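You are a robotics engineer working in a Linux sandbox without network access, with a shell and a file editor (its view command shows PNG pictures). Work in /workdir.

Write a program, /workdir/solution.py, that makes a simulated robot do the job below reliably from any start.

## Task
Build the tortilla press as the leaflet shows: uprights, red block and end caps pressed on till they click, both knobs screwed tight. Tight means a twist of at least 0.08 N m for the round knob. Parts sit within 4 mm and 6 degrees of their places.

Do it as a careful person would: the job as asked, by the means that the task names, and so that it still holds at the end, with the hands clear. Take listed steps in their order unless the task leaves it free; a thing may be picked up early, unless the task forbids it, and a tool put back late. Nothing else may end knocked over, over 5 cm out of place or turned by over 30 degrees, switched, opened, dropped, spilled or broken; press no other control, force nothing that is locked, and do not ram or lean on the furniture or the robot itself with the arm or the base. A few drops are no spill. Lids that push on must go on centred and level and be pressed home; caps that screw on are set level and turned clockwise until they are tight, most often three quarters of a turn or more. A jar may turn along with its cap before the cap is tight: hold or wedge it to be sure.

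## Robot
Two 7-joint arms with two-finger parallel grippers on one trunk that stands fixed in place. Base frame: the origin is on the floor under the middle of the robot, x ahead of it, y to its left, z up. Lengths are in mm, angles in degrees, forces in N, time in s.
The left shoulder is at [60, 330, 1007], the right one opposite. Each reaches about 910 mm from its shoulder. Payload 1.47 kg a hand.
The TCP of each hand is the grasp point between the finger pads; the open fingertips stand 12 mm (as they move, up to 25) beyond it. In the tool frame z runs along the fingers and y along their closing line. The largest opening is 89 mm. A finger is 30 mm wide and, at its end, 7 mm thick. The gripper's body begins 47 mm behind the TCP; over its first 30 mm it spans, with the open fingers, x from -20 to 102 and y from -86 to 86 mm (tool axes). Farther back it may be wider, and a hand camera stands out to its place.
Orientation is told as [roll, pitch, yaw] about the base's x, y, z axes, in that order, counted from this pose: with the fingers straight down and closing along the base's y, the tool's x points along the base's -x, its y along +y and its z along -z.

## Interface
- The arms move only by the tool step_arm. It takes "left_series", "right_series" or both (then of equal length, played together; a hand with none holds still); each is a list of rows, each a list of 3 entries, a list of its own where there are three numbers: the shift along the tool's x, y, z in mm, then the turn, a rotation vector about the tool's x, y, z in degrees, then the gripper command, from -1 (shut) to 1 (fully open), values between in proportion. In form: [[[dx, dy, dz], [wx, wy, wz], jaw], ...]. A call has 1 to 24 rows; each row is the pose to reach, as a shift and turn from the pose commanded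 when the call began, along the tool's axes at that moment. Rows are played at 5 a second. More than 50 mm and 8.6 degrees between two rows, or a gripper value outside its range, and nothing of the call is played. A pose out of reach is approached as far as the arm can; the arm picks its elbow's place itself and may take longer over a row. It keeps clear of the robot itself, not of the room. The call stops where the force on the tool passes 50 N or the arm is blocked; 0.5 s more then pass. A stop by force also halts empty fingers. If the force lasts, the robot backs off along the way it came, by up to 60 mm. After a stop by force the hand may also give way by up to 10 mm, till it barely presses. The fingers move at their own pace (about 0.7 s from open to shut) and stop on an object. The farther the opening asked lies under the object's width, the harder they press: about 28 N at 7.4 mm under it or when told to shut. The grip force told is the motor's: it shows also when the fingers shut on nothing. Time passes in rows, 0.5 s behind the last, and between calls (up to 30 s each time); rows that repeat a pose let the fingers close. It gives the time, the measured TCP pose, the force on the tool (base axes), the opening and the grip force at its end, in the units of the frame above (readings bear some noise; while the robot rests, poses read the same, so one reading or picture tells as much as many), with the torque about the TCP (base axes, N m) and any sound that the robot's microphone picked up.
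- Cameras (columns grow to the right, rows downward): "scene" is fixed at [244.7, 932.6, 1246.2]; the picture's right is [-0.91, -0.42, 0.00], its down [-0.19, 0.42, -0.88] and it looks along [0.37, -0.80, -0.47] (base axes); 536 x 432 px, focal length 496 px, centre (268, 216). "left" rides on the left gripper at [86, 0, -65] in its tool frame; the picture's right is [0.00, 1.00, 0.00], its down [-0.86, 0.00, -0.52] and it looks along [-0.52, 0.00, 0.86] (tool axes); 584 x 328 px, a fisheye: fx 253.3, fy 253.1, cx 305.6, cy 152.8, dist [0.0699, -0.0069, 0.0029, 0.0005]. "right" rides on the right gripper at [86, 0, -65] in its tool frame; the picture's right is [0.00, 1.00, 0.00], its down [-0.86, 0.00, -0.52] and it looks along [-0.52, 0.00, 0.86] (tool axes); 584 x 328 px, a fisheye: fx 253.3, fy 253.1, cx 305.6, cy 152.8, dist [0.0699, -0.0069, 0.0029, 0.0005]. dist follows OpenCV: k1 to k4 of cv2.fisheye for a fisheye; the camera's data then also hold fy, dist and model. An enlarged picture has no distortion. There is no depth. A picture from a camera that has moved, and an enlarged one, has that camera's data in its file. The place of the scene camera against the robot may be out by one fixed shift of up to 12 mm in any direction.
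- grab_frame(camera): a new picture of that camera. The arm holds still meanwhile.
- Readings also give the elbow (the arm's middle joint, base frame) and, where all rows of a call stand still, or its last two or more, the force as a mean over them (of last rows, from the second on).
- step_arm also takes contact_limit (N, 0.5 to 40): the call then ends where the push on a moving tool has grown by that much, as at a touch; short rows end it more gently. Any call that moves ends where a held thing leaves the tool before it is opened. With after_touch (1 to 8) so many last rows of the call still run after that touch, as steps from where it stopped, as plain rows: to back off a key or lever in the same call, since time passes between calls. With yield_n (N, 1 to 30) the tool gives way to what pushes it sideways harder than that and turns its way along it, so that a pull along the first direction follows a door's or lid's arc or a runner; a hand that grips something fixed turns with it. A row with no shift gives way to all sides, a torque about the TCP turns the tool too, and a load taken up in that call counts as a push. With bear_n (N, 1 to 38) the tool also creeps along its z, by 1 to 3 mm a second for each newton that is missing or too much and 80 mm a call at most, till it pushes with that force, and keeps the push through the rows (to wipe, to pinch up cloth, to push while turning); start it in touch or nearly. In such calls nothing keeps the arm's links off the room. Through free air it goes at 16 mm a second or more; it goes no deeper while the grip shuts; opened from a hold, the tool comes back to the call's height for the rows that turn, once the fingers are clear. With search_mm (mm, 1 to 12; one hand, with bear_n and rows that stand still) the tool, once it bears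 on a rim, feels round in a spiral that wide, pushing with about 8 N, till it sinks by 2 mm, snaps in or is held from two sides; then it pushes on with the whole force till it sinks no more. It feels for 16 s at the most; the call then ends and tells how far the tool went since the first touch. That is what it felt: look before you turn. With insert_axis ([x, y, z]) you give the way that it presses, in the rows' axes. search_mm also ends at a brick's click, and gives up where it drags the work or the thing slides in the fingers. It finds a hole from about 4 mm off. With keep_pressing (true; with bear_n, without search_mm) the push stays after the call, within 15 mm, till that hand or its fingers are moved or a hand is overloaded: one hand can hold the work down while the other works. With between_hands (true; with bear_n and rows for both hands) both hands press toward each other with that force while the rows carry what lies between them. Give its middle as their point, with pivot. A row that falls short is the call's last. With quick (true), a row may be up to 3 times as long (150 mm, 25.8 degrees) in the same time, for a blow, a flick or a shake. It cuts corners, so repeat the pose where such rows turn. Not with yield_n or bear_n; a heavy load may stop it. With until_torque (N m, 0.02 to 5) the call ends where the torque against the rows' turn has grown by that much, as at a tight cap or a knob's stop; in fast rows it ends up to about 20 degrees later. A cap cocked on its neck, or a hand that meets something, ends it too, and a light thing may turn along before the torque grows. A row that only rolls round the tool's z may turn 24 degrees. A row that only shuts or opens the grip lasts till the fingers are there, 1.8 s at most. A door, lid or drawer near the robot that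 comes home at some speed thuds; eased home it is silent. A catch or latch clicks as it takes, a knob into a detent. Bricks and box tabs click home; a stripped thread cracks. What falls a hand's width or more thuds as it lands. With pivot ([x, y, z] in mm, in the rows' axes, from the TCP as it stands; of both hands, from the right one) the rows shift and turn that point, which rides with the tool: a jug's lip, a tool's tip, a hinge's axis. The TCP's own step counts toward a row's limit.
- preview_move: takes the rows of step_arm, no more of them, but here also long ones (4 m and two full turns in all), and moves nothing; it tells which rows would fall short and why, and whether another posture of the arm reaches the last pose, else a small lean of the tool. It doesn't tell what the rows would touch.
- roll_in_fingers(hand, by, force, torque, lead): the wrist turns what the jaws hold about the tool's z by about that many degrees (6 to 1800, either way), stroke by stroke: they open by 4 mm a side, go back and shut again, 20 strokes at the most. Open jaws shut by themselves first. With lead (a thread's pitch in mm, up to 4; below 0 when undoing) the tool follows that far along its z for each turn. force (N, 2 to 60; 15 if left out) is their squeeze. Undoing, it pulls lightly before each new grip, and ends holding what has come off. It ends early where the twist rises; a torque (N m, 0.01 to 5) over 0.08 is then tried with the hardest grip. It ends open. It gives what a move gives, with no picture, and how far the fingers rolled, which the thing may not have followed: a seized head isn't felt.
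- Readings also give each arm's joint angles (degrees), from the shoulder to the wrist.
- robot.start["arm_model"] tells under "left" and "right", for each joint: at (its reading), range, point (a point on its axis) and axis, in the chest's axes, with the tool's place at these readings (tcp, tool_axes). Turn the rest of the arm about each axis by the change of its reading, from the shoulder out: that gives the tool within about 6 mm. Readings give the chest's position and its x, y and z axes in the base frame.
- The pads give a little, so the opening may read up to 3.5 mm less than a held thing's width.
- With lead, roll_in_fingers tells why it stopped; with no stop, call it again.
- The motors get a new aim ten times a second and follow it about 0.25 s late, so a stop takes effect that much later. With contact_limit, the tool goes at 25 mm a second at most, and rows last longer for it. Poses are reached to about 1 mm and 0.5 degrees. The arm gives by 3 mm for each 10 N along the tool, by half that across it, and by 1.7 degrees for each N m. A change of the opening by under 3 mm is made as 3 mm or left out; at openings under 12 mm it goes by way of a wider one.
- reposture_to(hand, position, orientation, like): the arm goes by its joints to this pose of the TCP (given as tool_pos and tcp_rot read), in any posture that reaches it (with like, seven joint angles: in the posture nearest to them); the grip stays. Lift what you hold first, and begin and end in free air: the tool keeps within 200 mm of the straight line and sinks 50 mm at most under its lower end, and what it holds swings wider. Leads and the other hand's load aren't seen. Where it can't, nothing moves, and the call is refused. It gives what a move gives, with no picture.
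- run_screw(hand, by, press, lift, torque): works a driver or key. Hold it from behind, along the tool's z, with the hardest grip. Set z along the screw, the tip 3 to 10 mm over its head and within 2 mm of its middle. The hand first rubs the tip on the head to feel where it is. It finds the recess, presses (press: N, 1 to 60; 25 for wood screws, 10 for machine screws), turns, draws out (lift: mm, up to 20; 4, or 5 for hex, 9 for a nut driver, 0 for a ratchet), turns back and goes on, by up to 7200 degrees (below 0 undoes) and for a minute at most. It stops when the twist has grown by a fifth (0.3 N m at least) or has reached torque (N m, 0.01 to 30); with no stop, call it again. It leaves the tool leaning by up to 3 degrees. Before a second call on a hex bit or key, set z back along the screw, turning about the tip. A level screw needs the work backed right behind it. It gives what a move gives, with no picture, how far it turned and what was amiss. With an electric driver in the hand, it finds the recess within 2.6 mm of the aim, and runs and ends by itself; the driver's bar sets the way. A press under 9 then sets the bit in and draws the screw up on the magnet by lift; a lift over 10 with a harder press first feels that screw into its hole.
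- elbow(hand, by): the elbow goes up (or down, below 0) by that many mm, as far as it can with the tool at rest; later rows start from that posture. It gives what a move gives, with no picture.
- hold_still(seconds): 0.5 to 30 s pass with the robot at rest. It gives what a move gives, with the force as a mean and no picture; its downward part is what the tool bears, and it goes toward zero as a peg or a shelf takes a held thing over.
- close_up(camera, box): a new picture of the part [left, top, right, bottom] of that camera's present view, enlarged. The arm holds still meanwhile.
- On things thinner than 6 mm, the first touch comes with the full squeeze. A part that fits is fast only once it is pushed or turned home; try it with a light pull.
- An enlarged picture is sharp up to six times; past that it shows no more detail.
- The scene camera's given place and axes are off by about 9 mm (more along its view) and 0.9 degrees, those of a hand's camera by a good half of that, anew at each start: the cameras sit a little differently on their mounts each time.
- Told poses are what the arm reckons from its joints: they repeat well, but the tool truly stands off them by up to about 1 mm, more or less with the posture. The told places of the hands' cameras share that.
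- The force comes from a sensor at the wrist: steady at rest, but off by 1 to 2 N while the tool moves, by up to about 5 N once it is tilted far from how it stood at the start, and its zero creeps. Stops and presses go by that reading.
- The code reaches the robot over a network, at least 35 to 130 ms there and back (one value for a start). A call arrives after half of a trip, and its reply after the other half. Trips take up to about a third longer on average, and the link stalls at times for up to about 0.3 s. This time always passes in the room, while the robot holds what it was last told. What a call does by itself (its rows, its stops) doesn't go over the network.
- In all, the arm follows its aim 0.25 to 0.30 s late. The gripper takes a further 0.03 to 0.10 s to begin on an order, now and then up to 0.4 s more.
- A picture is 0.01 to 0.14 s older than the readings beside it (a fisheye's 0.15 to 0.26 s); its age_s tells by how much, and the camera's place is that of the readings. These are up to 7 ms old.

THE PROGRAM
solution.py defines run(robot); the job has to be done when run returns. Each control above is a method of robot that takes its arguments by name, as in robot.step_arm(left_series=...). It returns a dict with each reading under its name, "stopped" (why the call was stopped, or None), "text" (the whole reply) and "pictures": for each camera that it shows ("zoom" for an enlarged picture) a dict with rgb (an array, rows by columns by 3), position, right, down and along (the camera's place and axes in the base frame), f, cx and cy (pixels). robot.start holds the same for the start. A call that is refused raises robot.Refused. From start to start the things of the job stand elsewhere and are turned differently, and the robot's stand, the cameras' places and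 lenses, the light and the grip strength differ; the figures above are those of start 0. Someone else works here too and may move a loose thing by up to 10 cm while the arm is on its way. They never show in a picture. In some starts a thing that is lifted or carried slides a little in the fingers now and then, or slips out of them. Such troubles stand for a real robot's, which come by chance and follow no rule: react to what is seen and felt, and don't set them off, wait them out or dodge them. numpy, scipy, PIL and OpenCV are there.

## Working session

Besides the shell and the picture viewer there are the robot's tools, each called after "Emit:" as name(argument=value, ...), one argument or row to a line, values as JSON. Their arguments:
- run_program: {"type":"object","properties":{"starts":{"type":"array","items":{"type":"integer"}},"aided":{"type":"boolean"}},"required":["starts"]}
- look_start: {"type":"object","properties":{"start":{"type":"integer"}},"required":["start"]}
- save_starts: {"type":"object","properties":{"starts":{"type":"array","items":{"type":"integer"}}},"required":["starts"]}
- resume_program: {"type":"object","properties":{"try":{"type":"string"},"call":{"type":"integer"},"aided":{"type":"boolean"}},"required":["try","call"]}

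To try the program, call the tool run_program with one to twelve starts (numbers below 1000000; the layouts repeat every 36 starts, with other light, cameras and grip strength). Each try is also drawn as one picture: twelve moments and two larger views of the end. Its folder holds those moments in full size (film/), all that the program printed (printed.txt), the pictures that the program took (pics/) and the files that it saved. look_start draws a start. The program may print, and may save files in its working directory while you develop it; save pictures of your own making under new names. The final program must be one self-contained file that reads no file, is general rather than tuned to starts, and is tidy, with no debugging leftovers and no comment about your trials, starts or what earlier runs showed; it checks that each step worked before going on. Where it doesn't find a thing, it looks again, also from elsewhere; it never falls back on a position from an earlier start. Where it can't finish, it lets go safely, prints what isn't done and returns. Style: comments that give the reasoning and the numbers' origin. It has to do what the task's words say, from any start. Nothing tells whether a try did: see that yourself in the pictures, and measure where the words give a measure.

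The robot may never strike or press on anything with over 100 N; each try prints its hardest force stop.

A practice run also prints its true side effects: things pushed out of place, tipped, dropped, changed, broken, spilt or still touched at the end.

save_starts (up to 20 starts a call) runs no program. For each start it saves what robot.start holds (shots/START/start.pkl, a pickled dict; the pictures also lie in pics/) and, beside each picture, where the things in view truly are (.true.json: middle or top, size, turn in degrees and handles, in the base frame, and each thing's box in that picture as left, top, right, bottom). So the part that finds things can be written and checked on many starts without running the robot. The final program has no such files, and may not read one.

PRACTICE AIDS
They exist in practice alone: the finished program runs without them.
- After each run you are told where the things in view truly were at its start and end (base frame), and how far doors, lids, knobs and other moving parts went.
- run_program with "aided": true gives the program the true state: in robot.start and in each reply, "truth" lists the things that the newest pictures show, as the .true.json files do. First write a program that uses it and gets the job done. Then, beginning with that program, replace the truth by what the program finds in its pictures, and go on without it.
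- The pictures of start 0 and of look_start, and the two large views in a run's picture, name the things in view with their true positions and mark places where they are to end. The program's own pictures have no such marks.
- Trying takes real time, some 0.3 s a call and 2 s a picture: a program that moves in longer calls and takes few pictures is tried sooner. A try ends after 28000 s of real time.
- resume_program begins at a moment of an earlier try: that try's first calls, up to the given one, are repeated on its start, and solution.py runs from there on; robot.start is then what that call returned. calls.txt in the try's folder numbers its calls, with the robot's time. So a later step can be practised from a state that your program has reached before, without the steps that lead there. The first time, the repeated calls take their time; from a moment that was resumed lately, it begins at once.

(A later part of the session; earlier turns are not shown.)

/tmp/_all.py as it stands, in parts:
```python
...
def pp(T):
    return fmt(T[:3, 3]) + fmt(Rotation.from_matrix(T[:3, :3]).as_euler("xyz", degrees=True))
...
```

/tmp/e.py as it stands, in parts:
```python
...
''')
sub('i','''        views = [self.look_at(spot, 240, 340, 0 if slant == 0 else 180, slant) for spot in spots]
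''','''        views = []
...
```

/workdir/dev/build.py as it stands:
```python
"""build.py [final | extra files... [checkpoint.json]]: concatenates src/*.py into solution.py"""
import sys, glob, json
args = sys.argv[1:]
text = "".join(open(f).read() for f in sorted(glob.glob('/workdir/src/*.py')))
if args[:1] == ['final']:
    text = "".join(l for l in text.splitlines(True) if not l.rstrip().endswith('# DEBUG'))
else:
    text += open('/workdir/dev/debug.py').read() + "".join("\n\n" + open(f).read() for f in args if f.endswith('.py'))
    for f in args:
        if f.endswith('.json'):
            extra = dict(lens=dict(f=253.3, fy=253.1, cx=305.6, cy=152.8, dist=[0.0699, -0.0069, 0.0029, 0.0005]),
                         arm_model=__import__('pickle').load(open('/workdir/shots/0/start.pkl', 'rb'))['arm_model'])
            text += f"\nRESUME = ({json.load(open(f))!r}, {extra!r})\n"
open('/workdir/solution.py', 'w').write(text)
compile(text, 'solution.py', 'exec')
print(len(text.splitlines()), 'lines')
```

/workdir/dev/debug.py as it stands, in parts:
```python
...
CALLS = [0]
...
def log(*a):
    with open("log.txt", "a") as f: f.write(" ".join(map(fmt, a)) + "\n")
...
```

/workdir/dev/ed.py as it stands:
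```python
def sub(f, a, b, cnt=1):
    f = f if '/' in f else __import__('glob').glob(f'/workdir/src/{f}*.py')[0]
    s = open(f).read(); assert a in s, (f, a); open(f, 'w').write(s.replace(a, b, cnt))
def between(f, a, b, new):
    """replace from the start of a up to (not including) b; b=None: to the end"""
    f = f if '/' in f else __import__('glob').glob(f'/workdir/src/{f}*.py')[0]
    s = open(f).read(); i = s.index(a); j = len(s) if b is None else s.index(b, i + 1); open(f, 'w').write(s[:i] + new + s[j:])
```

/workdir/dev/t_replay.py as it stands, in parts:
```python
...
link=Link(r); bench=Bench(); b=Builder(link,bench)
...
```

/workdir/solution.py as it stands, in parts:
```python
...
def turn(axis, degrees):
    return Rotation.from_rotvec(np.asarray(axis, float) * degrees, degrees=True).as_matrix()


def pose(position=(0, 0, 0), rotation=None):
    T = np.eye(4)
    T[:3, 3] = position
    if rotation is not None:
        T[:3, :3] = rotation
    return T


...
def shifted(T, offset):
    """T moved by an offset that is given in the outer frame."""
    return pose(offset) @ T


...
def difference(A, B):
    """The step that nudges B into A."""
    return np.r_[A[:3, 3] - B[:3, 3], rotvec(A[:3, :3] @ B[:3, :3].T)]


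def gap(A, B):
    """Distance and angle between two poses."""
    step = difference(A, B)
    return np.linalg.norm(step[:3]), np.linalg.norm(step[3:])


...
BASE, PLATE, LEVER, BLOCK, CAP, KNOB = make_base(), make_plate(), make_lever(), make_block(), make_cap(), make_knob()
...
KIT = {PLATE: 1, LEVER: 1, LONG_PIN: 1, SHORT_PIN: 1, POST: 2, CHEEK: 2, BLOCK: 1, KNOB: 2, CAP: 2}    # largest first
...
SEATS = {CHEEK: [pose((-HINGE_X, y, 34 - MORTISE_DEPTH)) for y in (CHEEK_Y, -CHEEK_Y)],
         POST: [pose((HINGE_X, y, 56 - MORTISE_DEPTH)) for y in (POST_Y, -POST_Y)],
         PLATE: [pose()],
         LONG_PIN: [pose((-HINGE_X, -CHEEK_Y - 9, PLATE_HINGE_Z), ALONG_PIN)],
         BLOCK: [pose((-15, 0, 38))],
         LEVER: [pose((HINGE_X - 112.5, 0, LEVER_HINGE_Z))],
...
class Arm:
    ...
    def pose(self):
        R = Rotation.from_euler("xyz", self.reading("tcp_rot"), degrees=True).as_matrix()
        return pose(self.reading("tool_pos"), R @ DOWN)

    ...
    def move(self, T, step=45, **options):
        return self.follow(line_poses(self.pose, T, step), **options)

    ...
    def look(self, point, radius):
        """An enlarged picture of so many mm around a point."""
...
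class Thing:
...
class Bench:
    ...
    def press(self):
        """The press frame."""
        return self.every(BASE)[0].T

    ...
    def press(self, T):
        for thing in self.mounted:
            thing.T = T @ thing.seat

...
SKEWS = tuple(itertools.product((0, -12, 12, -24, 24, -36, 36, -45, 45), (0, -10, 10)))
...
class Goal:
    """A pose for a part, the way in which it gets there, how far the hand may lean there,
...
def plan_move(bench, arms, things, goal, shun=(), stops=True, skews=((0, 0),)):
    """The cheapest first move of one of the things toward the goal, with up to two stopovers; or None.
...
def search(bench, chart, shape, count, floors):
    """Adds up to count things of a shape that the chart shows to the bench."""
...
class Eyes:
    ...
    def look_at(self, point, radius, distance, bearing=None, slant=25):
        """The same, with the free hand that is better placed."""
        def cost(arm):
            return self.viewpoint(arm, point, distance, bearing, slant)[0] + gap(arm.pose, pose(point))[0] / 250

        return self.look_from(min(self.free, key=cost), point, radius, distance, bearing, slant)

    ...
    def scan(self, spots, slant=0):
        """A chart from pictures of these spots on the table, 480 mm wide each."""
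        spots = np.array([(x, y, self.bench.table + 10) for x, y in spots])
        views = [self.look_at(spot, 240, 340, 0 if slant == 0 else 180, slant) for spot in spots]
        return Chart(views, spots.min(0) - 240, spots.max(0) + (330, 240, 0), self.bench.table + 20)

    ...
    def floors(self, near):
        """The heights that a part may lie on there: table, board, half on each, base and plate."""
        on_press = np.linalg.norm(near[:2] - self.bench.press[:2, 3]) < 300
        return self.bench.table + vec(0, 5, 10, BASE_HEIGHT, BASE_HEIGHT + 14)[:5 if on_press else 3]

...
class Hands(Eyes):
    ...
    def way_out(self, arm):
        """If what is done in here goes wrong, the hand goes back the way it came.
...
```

```bash
cd /workdir; python3 - <<'EOF'
s=open('/tmp/e.py').read()
s=s[:s.index("sub('i','''        views = [self.look_at(spot, 240")]
s+='''sub('i',"""            search(self.bench, self.scan(spots, slant), shape, KIT[shape] - count, self.floors(np.mean(spots, 0)))
""","""            with contextlib.suppress(Trouble):  # the first area may be out of the cameras' reach
                search(self.bench, self.scan(spots, slant), shape, KIT[shape] - count, self.floors(np.mean(spots, 0)))
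""")
'''
open('/tmp/e.py','w').write(s)
EOF
python3 /tmp/e.py; python3 dev/build.py final; python3 dev/lint.py; diff dev/final_040.py solution.py
cat > /tmp/a.py <<'EOF'
exec(open('/workdir/dev/t_k62.py').read())
print({s.name:round(s.radius) for s in KIT})
bench.press=pickle.load(open('/tmp/k62p.pkl','rb'))
for a in b.arms: link.last=dict(link.last); link.last[a.side+'_tool_pos']=[360,a.sign*470,1030]
stud=SEATS[KNOB][0]
goal=Goal(bench.press@shifted(stud,6*Z),bench.press[:3,:3]@(-12*Z),32,0*Z)
E=lambda *a: Rotation.from_euler('xyz',a,degrees=True).as_matrix()
for name,T in (('tilted',pose((-1,-3,8),E(44,0,161))),('tilted out',pose((0,3,8),E(40,0,0))),('beside',pose((0,12,0))),('beside out',pose((0,-12,0))),('beside post',pose((12,0,0)))):
    th=Thing(KNOB,bench.press@stud@T); th.sure=True; bench.things.append(th)
    t=time.time(); plan=plan_move(bench,b.arms,[th],goal)
    if plan is None: plan=plan_move(bench,b.arms,[th],goal,skews=SKEWS); print('skewed')
    print(name,gap(th.T,goal.T)[0], plan and (round(plan.cost,1),plan.arm.side,pp(th.T@plan.tool),plan.goal is goal or pp(plan.goal.T)),round(time.time()-t))
    bench.things.remove(th)
EOF
timeout 550 python3 /tmp/a.py 2>&1 | tail
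```

```text
2758 lines
undefined []
unused defs []
unused globals []
unused attrs set()
2758 lines; lengths over 120/130/140: [0, 0, 0]
['for shape in KIT:   # a part that is taken to lie elsewhere might be run into, o']
1908c1908,1909
<             search(self.bench, self.scan(spots, slant), shape, KIT[shape] - count, self.floors(np.mean(spots, 0)))
---
>             with contextlib.suppress(Trouble):  # the first area may be out of the cameras' reach
>                 search(self.bench, self.scan(spots, slant), shape, KIT[shape] - count, self.floors(np.mean(spots, 0)))
2067a2069,2070
>             # One that has been left askew at the goal would be knocked off by its twin.
>             things = [thing for thing in things if gap(thing.T, goal.T)[0] < 2 * shape.radius + 15] or things
2197a2201,2211
>     def dab(self, arm, tool, way, asides, stops, limit, depth):
>         """Advances at one place beside the aim after another, drawing back in between, till fewer than depth mm
>         are left. This is for parts that would turn in the fingers if they were dragged. Returns the mm left."""
>         for aside in asides:
>             beside = shifted(tool, aside)
>             arm.move(shifted(beside, -(stops[0] + 3) * way), 2)
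>             left = self.advance(arm, beside, way, stops, limit)
>             if left < depth:
>                 break
>         return left
> 
2535a2550
>             asides = np.outer((0, 1.3, -1.3, 2.6, -2.6), self.bench.press[:3, 1])   # it has 1 mm to either side
2537,2543c2552
<                 for aside in (0, 1.3, -1.3, 2.6, -2.6):     # the uprights leave it 1 mm to either side
<                     beside = shifted(tool, aside * self.bench.press[:3, 1])
<                     arm.move(shifted(beside, -37 * way), 2)
<                     left = self.advance(arm, beside, way, (34, 31, 28, 16, 6, 2.5, -3), 2)
<                     if left < 24:
<                         break
<                 if left > 6:
---
>                 if self.dab(arm, tool, way, asides, (34, 31, 28, 16, 6, 2.5, -3), 2, 24) > 6:
2657,2661c2666,2670
<             with self.way_out(arm):     # the stud's first 4 to 5 mm go in freely
<                 left = self.advance(arm, tool, way, (9, 6.5, 3, -3), 3)
<                 if left > 3:
<                     left = self.feel_in(arm, tool, way)
<                 if left > 3:
---
>             # The stud's first 4 to 5 mm go in freely, from about 1 mm off; so the tries lie 1.5 mm apart,
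>             # like a sunflower's seeds. A knob that sinks much farther has missed the stud altogether.
>             asides = [0.8 * np.sqrt(k) * turn(Z, 137.5 * k) @ X for k in range(20)]
>             with self.way_out(arm):
>                 if not -2.5 < self.dab(arm, tool, way, asides, (9, 6.5, 3, -4), 3, 3) < 3:
{'plate': 124, 'lever': 130, 'long pin': 57, 'short pin': 50, 'post': 60, 'cheek': 40, 'block': 36, 'knob': 22, 'cap': 17}
skewed
tilted 3.741657386773976 None 20
tilted out 3.6055512754639887 (np.float64(2.3), 'left', '[491.3 -58.2 831.4][-169.6 23.7 -164.8]', True) 4
beside 13.41640786499871 (np.float64(2.4), 'left', '[503.3 -58.3 824.5][-179.9 -15 -15.6]', True) 3
beside out 13.416407864998718 (np.float64(1.9), 'left', '[482.4 -59 824.9][-179.9 0 -15.6]', True) 4
beside post 13.416407864998714 (np.float64(2.2), 'left', '[495.2 -68.9 830.4][-179.9 0 -30.6]', True) 3
```

```bash
cd /workdir; cat >> dev/debug.py <<'EOF'
def dab_experiment(self, arm, tool, way, asides):
    start = arm.pose
    for k, r in enumerate((0, 1.5, 2.0, 2.5, 3.0)):
        off = r * turn(Z, 100 * k + CALLS[0]) @ X
        n = CALLS[0]
        left = self.dab(arm, shifted(tool, off), way, asides, (9, 6.5, 3, -4), 3, 3)
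        log("DAB", r, "calls", CALLS[0] - n, "left", left, "at", difference(arm.pose, tool)[:3], arm.opening)
        arm.move(shifted(arm.pose, 11 * Z), 3)
        arm.move(start, 3)
    arm.look(arm.held.middle, 40)
    return shifted(tool, 2 * turn(Z, CALLS[0]) @ X)
EOF
python3 - <<'EOF'
import sys; sys.path.insert(0,'/workdir/dev')
from ed import *
sub('k','''            with self.way_out(arm):
                if not -2.5''','''            tool = dab_experiment(self, arm, tool, way, asides)  # DEBUG
            with self.way_out(arm):
                if not -2.5''')
EOF
cp solution.py dev/final_041pre.py; python3 dev/build.py; grep -n "^RESUME\|^STOP\|^AIDED" dev/debug.py solution.py | head; python3 -c "import ast;ast.parse(open('solution.py').read())"; nproc; free -g | head -2
```

```text
2964 lines
dev/debug.py:70:RESUME = None
solution.py:2887:RESUME = None
2
               total        used        free      shared  buff/cache   available
Mem:               3           0           3           0           0           3
```

Emit:
run_program(
  starts=[62,54,58,42,37,70],
)

```text
start 62: the program ran to its end; ended at 4710 s after 3219 calls; force stops 0; side effects: press plate knob on the floor; picture: runs/041_start62/film.png
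truly, at the start (base frame, mm): press base middle [596.0, 14.0, 757.0], turned -117.0 degrees; press plate middle [763.0, 427.0, 769.0], turned -141.0 degrees; press lever middle [709.0, -463.0, 768.0], turned 46.0 degrees; long pin middle [630.0, -253.0, 760.0], turned -90.0 degrees; short pin middle [624.0, -307.0, 760.0], turned -90.0 degrees; short cheek middle [566.0, 479.0, 749.0], turned -97.0 degrees; short cheek middle [482.0, 330.0, 759.0], turned 178.0 degrees; tall post middle [796.0, -297.0, 756.0], turned 173.0 degrees; tall post middle [750.0, -189.0, 755.0], turned 58.0 degrees; pressure block middle [730.0, 248.0, 769.0], turned 0.0 degrees; red end cap middle [505.0, -253.0, 760.0], turned -90.0 degrees; red end cap middle [506.0, -307.0, 760.0], turned -90.0 degrees; round knob middle [569.0, 246.0, 766.0], turned 23.0 degrees; round knob middle [467.0, 387.0, 757.0], turned -94.0 degrees; press plate board middle [640.0, 335.0, 750.0], turned -90.0 degrees; cork rest middle [730.0, 248.0, 758.0], turned -90.0 degrees
truly, at the end (base frame, mm): press base middle [556.0, -18.0, 757.0], turned -90.0 degrees; press plate middle [556.0, 3.0, 793.0], turned -90.0 degrees; press lever middle [558.0, -10.0, 851.0], turned -91.0 degrees; long pin middle [553.0, 86.0, 800.0], turned -90.0 degrees; short pin middle [552.0, -123.0, 845.0], turned -90.0 degrees; short cheek middle [588.0, 87.0, 786.0], turned 90.0 degrees; short cheek middle [524.0, 87.0, 786.0], turned 90.0 degrees; tall post middle [530.0, -123.0, 808.0], turned 90.0 degrees; tall post middle [580.0, -123.0, 808.0], turned 90.0 degrees; pressure block middle [556.0, -4.0, 816.0], turned -90.0 degrees; red end cap middle [598.0, -123.0, 845.0], turned -90.0 degrees; red end cap middle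 [606.0, 86.0, 800.0], turned -90.0 degrees; round knob middle [-403.0, -594.0, 13.0], turned 151.0 degrees; round knob middle [467.0, 386.0, 757.0], turned -93.0 degrees; press lever board middle [614.0, -339.0, 750.0], turned -90.0 degrees; press plate board middle [640.0, 335.0, 750.0], turned -90.0 degrees
solution.py:2103: UserWarning: Gimbal lock detected. Setting third angle to zero since it is not possible to uniquely determine all angles.
  self.shove(*push)
the plate's knob: the knob slipped out of the fingers
the plate's knob: the knob does not go onto its stud
the plate's knob: the knob does not go onto its stud
the plate's knob: the knob slipped out of the fingers
the plate's knob: a knob is nowhere to be seen
the plate's knob: a knob is nowhere to be seen
the plate's knob: a knob is nowhere to be seen

start 54: the program ran to its end; ended at 3348 s after 1930 calls; force stops 0; side effects: none; picture: runs/041_start54/film.png
truly, at the start (base frame, mm): press base middle [624.0, -6.0, 757.0], turned -92.0 degrees; press plate middle [681.0, 417.0, 769.0], turned -66.0 degrees; press lever middle [593.0, -431.0, 768.0], turned -12.0 degrees; long pin middle [641.0, -245.0, 760.0], turned -85.0 degrees; short pin middle [639.0, -300.0, 760.0], turned -85.0 degrees; short cheek middle [555.0, 380.0, 759.0], turned 165.0 degrees; short cheek middle [476.0, 405.0, 759.0], turned 176.0 degrees; tall post middle [837.0, -363.0, 754.0], turned -162.0 degrees; tall post middle [859.0, -290.0, 749.0], turned -156.0 degrees; pressure block middle [799.0, 243.0, 766.0], turned -97.0 degrees; red end cap middle [517.0, -256.0, 760.0], turned -85.0 degrees; red end cap middle [521.0, -310.0, 760.0], turned -85.0 degrees; round knob middle [514.0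, 297.0, 766.0], turned -88.0 degrees; round knob middle [638.0, 245.0, 766.0], turned 46.0 degrees; press plate board middle [640.0, 335.0, 750.0], turned -90.0 degrees; cork rest middle [730.0, 248.0, 758.0], turned -90.0 degrees
truly, at the end (base frame, mm): press base middle [570.0, -16.0, 757.0], turned -86.0 degrees; press plate middle [568.0, 8.0, 793.0], turned -86.0 degrees; press lever middle [570.0, -9.0, 851.0], turned -86.0 degrees; long pin middle [559.0, 89.0, 800.0], turned -86.0 degrees; short pin middle [575.0, -121.0, 845.0], turned -86.0 degrees; short cheek middle [593.0, 91.0, 786.0], turned 94.0 degrees; short cheek middle [530.0, 86.0, 786.0], turned 95.0 degrees; tall post middle [603.0, -119.0, 808.0], turned 94.0 degrees; tall post middle [553.0, -123.0, 808.0], turned 94.0 degrees; pressure block middle [569.0, 0.0, 816.0], turned -86.0 degrees; red end cap middle [621.0, -118.0, 845.0], turned -86.0 degrees; red end cap middle [612.0, 93.0, 800.0], turned -86.0 degrees; round knob middle [520.0, -63.0, 806.0], turned 179.0 degrees; round knob middle [562.0, 100.0, 874.0], turned 43.0 degrees; press plate board middle [640.0, 335.0, 750.0], turned -90.0 degrees; press lever board middle [640.0, -334.0, 750.0], turned -85.0 degrees
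the second cheek: the cheek slipped out of the fingers
the lever's knob: the left arm cannot keep to its line
The press is built.

start 58: the program ran to its end; ended at 4216 s after 2708 calls; force stops 0; side effects: none; picture: runs/041_start58/film.png
truly, at the start (base frame, mm): press base middle [576.0, -122.0, 757.0], turned 162.0 degrees; press plate middle [626.0, 318.0, 769.0], turned -158.0 degrees; press lever middle [528.0, -568.0, 768.0], turned -68.0 degrees; long pin middle [590.0, -350.0, 760.0], turned -87.0 degrees; short pin middle [585.0, -404.0, 760.0], turned -87.0 degrees; short cheek middle [462.0, 364.0, 757.0], turned 108.0 degrees; short cheek middle [433.0, 198.0, 759.0], turned -175.0 degrees; tall post middle [793.0, -423.0, 755.0], turned 49.0 degrees; tall post middle [736.0, -471.0, 759.0], turned -77.0 degrees; pressure block middle [761.0, 165.0, 756.0], turned -157.0 degrees; red end cap middle [465.0, -355.0, 760.0], turned -87.0 degrees; red end cap middle [468.0, -409.0, 760.0], turned -87.0 degrees; round knob middle [564.0, 156.0, 766.0], turned -161.0 degrees; round knob middle [439.0, 141.0, 766.0], turned 174.0 degrees; press plate board middle [590.0, 235.0, 750.0], turned -90.0 degrees; cork rest middle [680.0, 148.0, 758.0], turned -90.0 degrees
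truly, at the end (base frame, mm): press base middle [575.0, -67.0, 757.0], turned -96.0 degrees; press plate middle [576.0, -45.0, 793.0], turned -98.0 degrees; press lever middle [571.0, -59.0, 851.0], turned -94.0 degrees; long pin middle [584.0, 37.0, 800.0], turned -97.0 degrees; short pin middle [562.0, -171.0, 845.0], turned -96.0 degrees; short cheek middle [619.0, 34.0, 786.0], turned 84.0 degrees; short cheek middle [555.0, 41.0, 786.0], turned 84.0 degrees; tall post middle [539.0, -169.0, 808.0], turned 84.0 degrees; tall post middle [589.0, -174.0, 808.0], turned 84.0 degrees; pressure block middle [575.0, -53.0, 816.0], turned 82.0 degrees; red end cap middle [637.0, 30.0, 800.0], turned -97.0 degrees; red end cap middle [607.0, -176.0, 845.0], turned -96.0 degrees; round knob middle [669.0, -134.0, 753.0], turned -6.0 degrees; round knob middle [513.0, -105.0, 806.0], turned 59.0 degrees; press leaflet middle [896.0, -119.0, 873.0], turned -84.0 degrees; cork rest middle [680.0, 148.0, 758.0], turned -90.0 degrees
the lever's knob: the knob is not on its stud
the lever's knob: no hand can take the knob
the lever's knob: no hand can take the knob
the lever's knob: a knob cannot be made out
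the lever's knob: a knob is nowhere to be seen
the lever's knob: no hand can take the knob
the lever's knob: no hand can take the knob

start 42: the program ran to its end; ended at 2579 s after 1538 calls; force stops 0; side effects: none; picture: runs/041_start42/film.png
truly, at the start (base frame, mm): press base middle [508.0, -137.0, 757.0], turned -84.0 degrees; press plate middle [691.0, 267.0, 769.0], turned -180.0 degrees; press lever middle [577.0, -642.0, 766.0], turned -91.0 degrees; long pin middle [549.0, -397.0, 760.0], turned -90.0 degrees; short pin middle [542.0, -451.0, 760.0], turned -90.0 degrees; short cheek middle [460.0, 328.0, 755.0], turned 161.0 degrees; short cheek middle [544.0, 207.0, 759.0], turned -172.0 degrees; tall post middle [709.0, -317.0, 752.0], turned -118.0 degrees; tall post middle [765.0, -476.0, 749.0], turned -14.0 degrees; pressure block middle [630.0, 98.0, 769.0], turned 0.0 degrees; red end cap middle [424.0, -397.0, 760.0], turned -90.0 degrees; red end cap middle [424.0, -451.0, 760.0], turned -90.0 degrees; round knob middle [380.0, 176.0, 766.0], turned -37.0 degrees; round knob middle [520.0, 97.0, 766.0], turned 90.0 degrees; press plate board middle [540.0, 185.0, 750.0], turned -90.0 degrees; cork rest middle [630.0, 98.0, 758.0], turned -90.0 degrees
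truly, at the end (base frame, mm): press base middle [533.0, -123.0, 757.0], turned -92.0 degrees; press plate middle [533.0, -103.0, 793.0], turned -92.0 degrees; press lever middle [533.0, -117.0, 851.0], turned -91.0 degrees; long pin middle [533.0, -19.0, 800.0], turned -92.0 degrees; short pin middle [527.0, -229.0, 845.0], turned -92.0 degrees; short cheek middle [504.0, -18.0, 786.0], turned 88.0 degrees; short cheek middle [568.0, -19.0, 786.0], turned 88.0 degrees; tall post middle [554.0, -229.0, 808.0], turned 88.0 degrees; tall post middle [504.0, -228.0, 808.0], turned 88.0 degrees; pressure block middle [532.0, -110.0, 816.0], turned -92.0 degrees; red end cap middle [586.0, -21.0, 800.0], turned -92.0 degrees; red end cap middle [573.0, -230.0, 845.0], turned -92.0 degrees; round knob middle [536.0, -8.0, 874.0], turned -2.0 degrees; round knob middle [477.0, -168.0, 806.0], turned -32.0 degrees; press lever board middle [540.0, -485.0, 750.0], turned -90.0 degrees; press plate board middle [540.0, 185.0, 750.0], turned -90.0 degrees
truly, parts that move: brown carton back bottom flap turns from 90 (shut) to 0 (open) degrees: 0 at the start, 0 to 0 on the way, 0 at the end; brown carton right bottom flap turns from 90 (shut) to 0 (open) degrees: -0 at the start, -0 to -0 on the way, -0 at the end
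The press is built.

start 37: the program ran to its end; ended at 2908 s after 1722 calls; force stops 0; side effects: none; picture: runs/041_start37/film.png
truly, at the start (base frame, mm): press base middle [544.0, -99.0, 757.0], turned 149.0 degrees; press plate middle [561.0, 305.0, 769.0], turned 113.0 degrees; press lever middle [568.0, -499.0, 768.0], turned 1.0 degrees; long pin middle [544.0, -351.0, 760.0], turned -89.0 degrees; short pin middle [538.0, -406.0, 760.0], turned -89.0 degrees; short cheek middle [419.0, 362.0, 757.0], turned -94.0 degrees; short cheek middle [381.0, 301.0, 759.0], turned -173.0 degrees; tall post middle [698.0, -324.0, 759.0], turned 24.0 degrees; tall post middle [717.0, -400.0, 796.0], turned -100.0 degrees; pressure block middle [630.0, 148.0, 769.0], turned 0.0 degrees; red end cap middle [419.0, -355.0, 760.0], turned -89.0 degrees; red end cap middle [420.0, -409.0, 760.0], turned -89.0 degrees; round knob middle [403.0, 178.0, 766.0], turned -68.0 degrees; round knob middle [753.0, 151.0, 756.0], turned -76.0 degrees; press plate board middle [540.0, 235.0, 750.0], turned -90.0 degrees; cork rest middle [630.0, 148.0, 758.0], turned -90.0 degrees
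truly, at the end (base frame, mm): press base middle [547.0, -70.0, 757.0], turned -94.0 degrees; press plate middle [550.0, -48.0, 793.0], turned -95.0 degrees; press lever middle [549.0, -62.0, 851.0], turned -94.0 degrees; long pin middle [552.0, 34.0, 800.0], turned -94.0 degrees; short pin middle [536.0, -174.0, 845.0], turned -94.0 degrees; short cheek middle [587.0, 32.0, 786.0], turned 86.0 degrees; short cheek middle [523.0, 37.0, 786.0], turned 86.0 degrees; tall post middle [514.0, -173.0, 808.0], turned 86.0 degrees; tall post middle [564.0, -177.0, 808.0], turned -95.0 degrees; pressure block middle [549.0, -55.0, 816.0], turned 85.0 degrees; red end cap middle [605.0, 30.0, 800.0], turned -94.0 degrees; red end cap middle [582.0, -177.0, 845.0], turned -94.0 degrees; round knob middle [491.0, -111.0, 806.0], turned 175.0 degrees; round knob middle [557.0, 47.0, 874.0], turned 54.0 degrees; press lever board middle [537.0, -440.0, 750.0], turned -89.0 degrees; press plate board middle [540.0, 235.0, 750.0], turned -90.0 degrees
The press is built.

start 70: the program ran to its end; ended at 3579 s after 2059 calls; force stops 0; side effects: none; picture: runs/041_start70/film.png
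truly, at the start (base frame, mm): press base middle [700.0, -62.0, 757.0], turned 117.0 degrees; press plate middle [793.0, 290.0, 769.0], turned -100.0 degrees; press lever middle [716.0, -583.0, 766.0], turned 46.0 degrees; long pin middle [699.0, -347.0, 760.0], turned -90.0 degrees; short pin middle [692.0, -401.0, 760.0], turned -90.0 degrees; short cheek middle [589.0, 175.0, 759.0], turned -94.0 degrees; short cheek middle [514.0, 237.0, 755.0], turned 0.0 degrees; tall post middle [848.0, -271.0, 755.0], turned 5.0 degrees; tall post middle [776.0, -348.0, 759.0], turned 166.0 degrees; pressure block middle [780.0, 148.0, 769.0], turned 0.0 degrees; red end cap middle [574.0, -347.0, 760.0], turned -90.0 degrees; red end cap middle [574.0, -401.0, 760.0], turned -90.0 degrees; round knob middle [637.0, 210.0, 766.0], turned -145.0 degrees; round knob middle [556.0, 370.0, 756.0], turned -36.0 degrees; press plate board middle [690.0, 235.0, 750.0], turned -90.0 degrees; cork rest middle [780.0, 148.0, 758.0], turned -90.0 degrees
truly, at the end (base frame, mm): press base middle [618.0, -82.0, 757.0], turned -94.0 degrees; press plate middle [620.0, -58.0, 793.0], turned -94.0 degrees; press lever middle [618.0, -76.0, 851.0], turned -94.0 degrees; long pin middle [623.0, 24.0, 800.0], turned -95.0 degrees; short pin middle [608.0, -187.0, 845.0], turned -94.0 degrees; short cheek middle [657.0, 21.0, 786.0], turned 86.0 degrees; short cheek middle [594.0, 26.0, 786.0], turned 86.0 degrees; tall post middle [585.0, -184.0, 808.0], turned 86.0 degrees; tall post middle [635.0, -188.0, 808.0], turned 86.0 degrees; pressure block middle [620.0, -65.0, 816.0], turned -95.0 degrees; red end cap middle [654.0, -190.0, 845.0], turned -94.0 degrees; red end cap middle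 [676.0, 19.0, 800.0], turned -95.0 degrees; round knob middle [562.0, -121.0, 806.0], turned 115.0 degrees; round knob middle [626.0, 33.0, 874.0], turned -102.0 degrees; press lever board middle [690.0, -435.0, 750.0], turned -90.0 degrees
truly, parts that move: brown carton back bottom flap turns from 90 (shut) to 0 (open) degrees: 0 at the start, 0 to 0 on the way, 0 at the end; brown carton right bottom flap turns from 90 (shut) to 0 (open) degrees: -0 at the start, -0 to -0 on the way, -0 at the end
The press is built.
```

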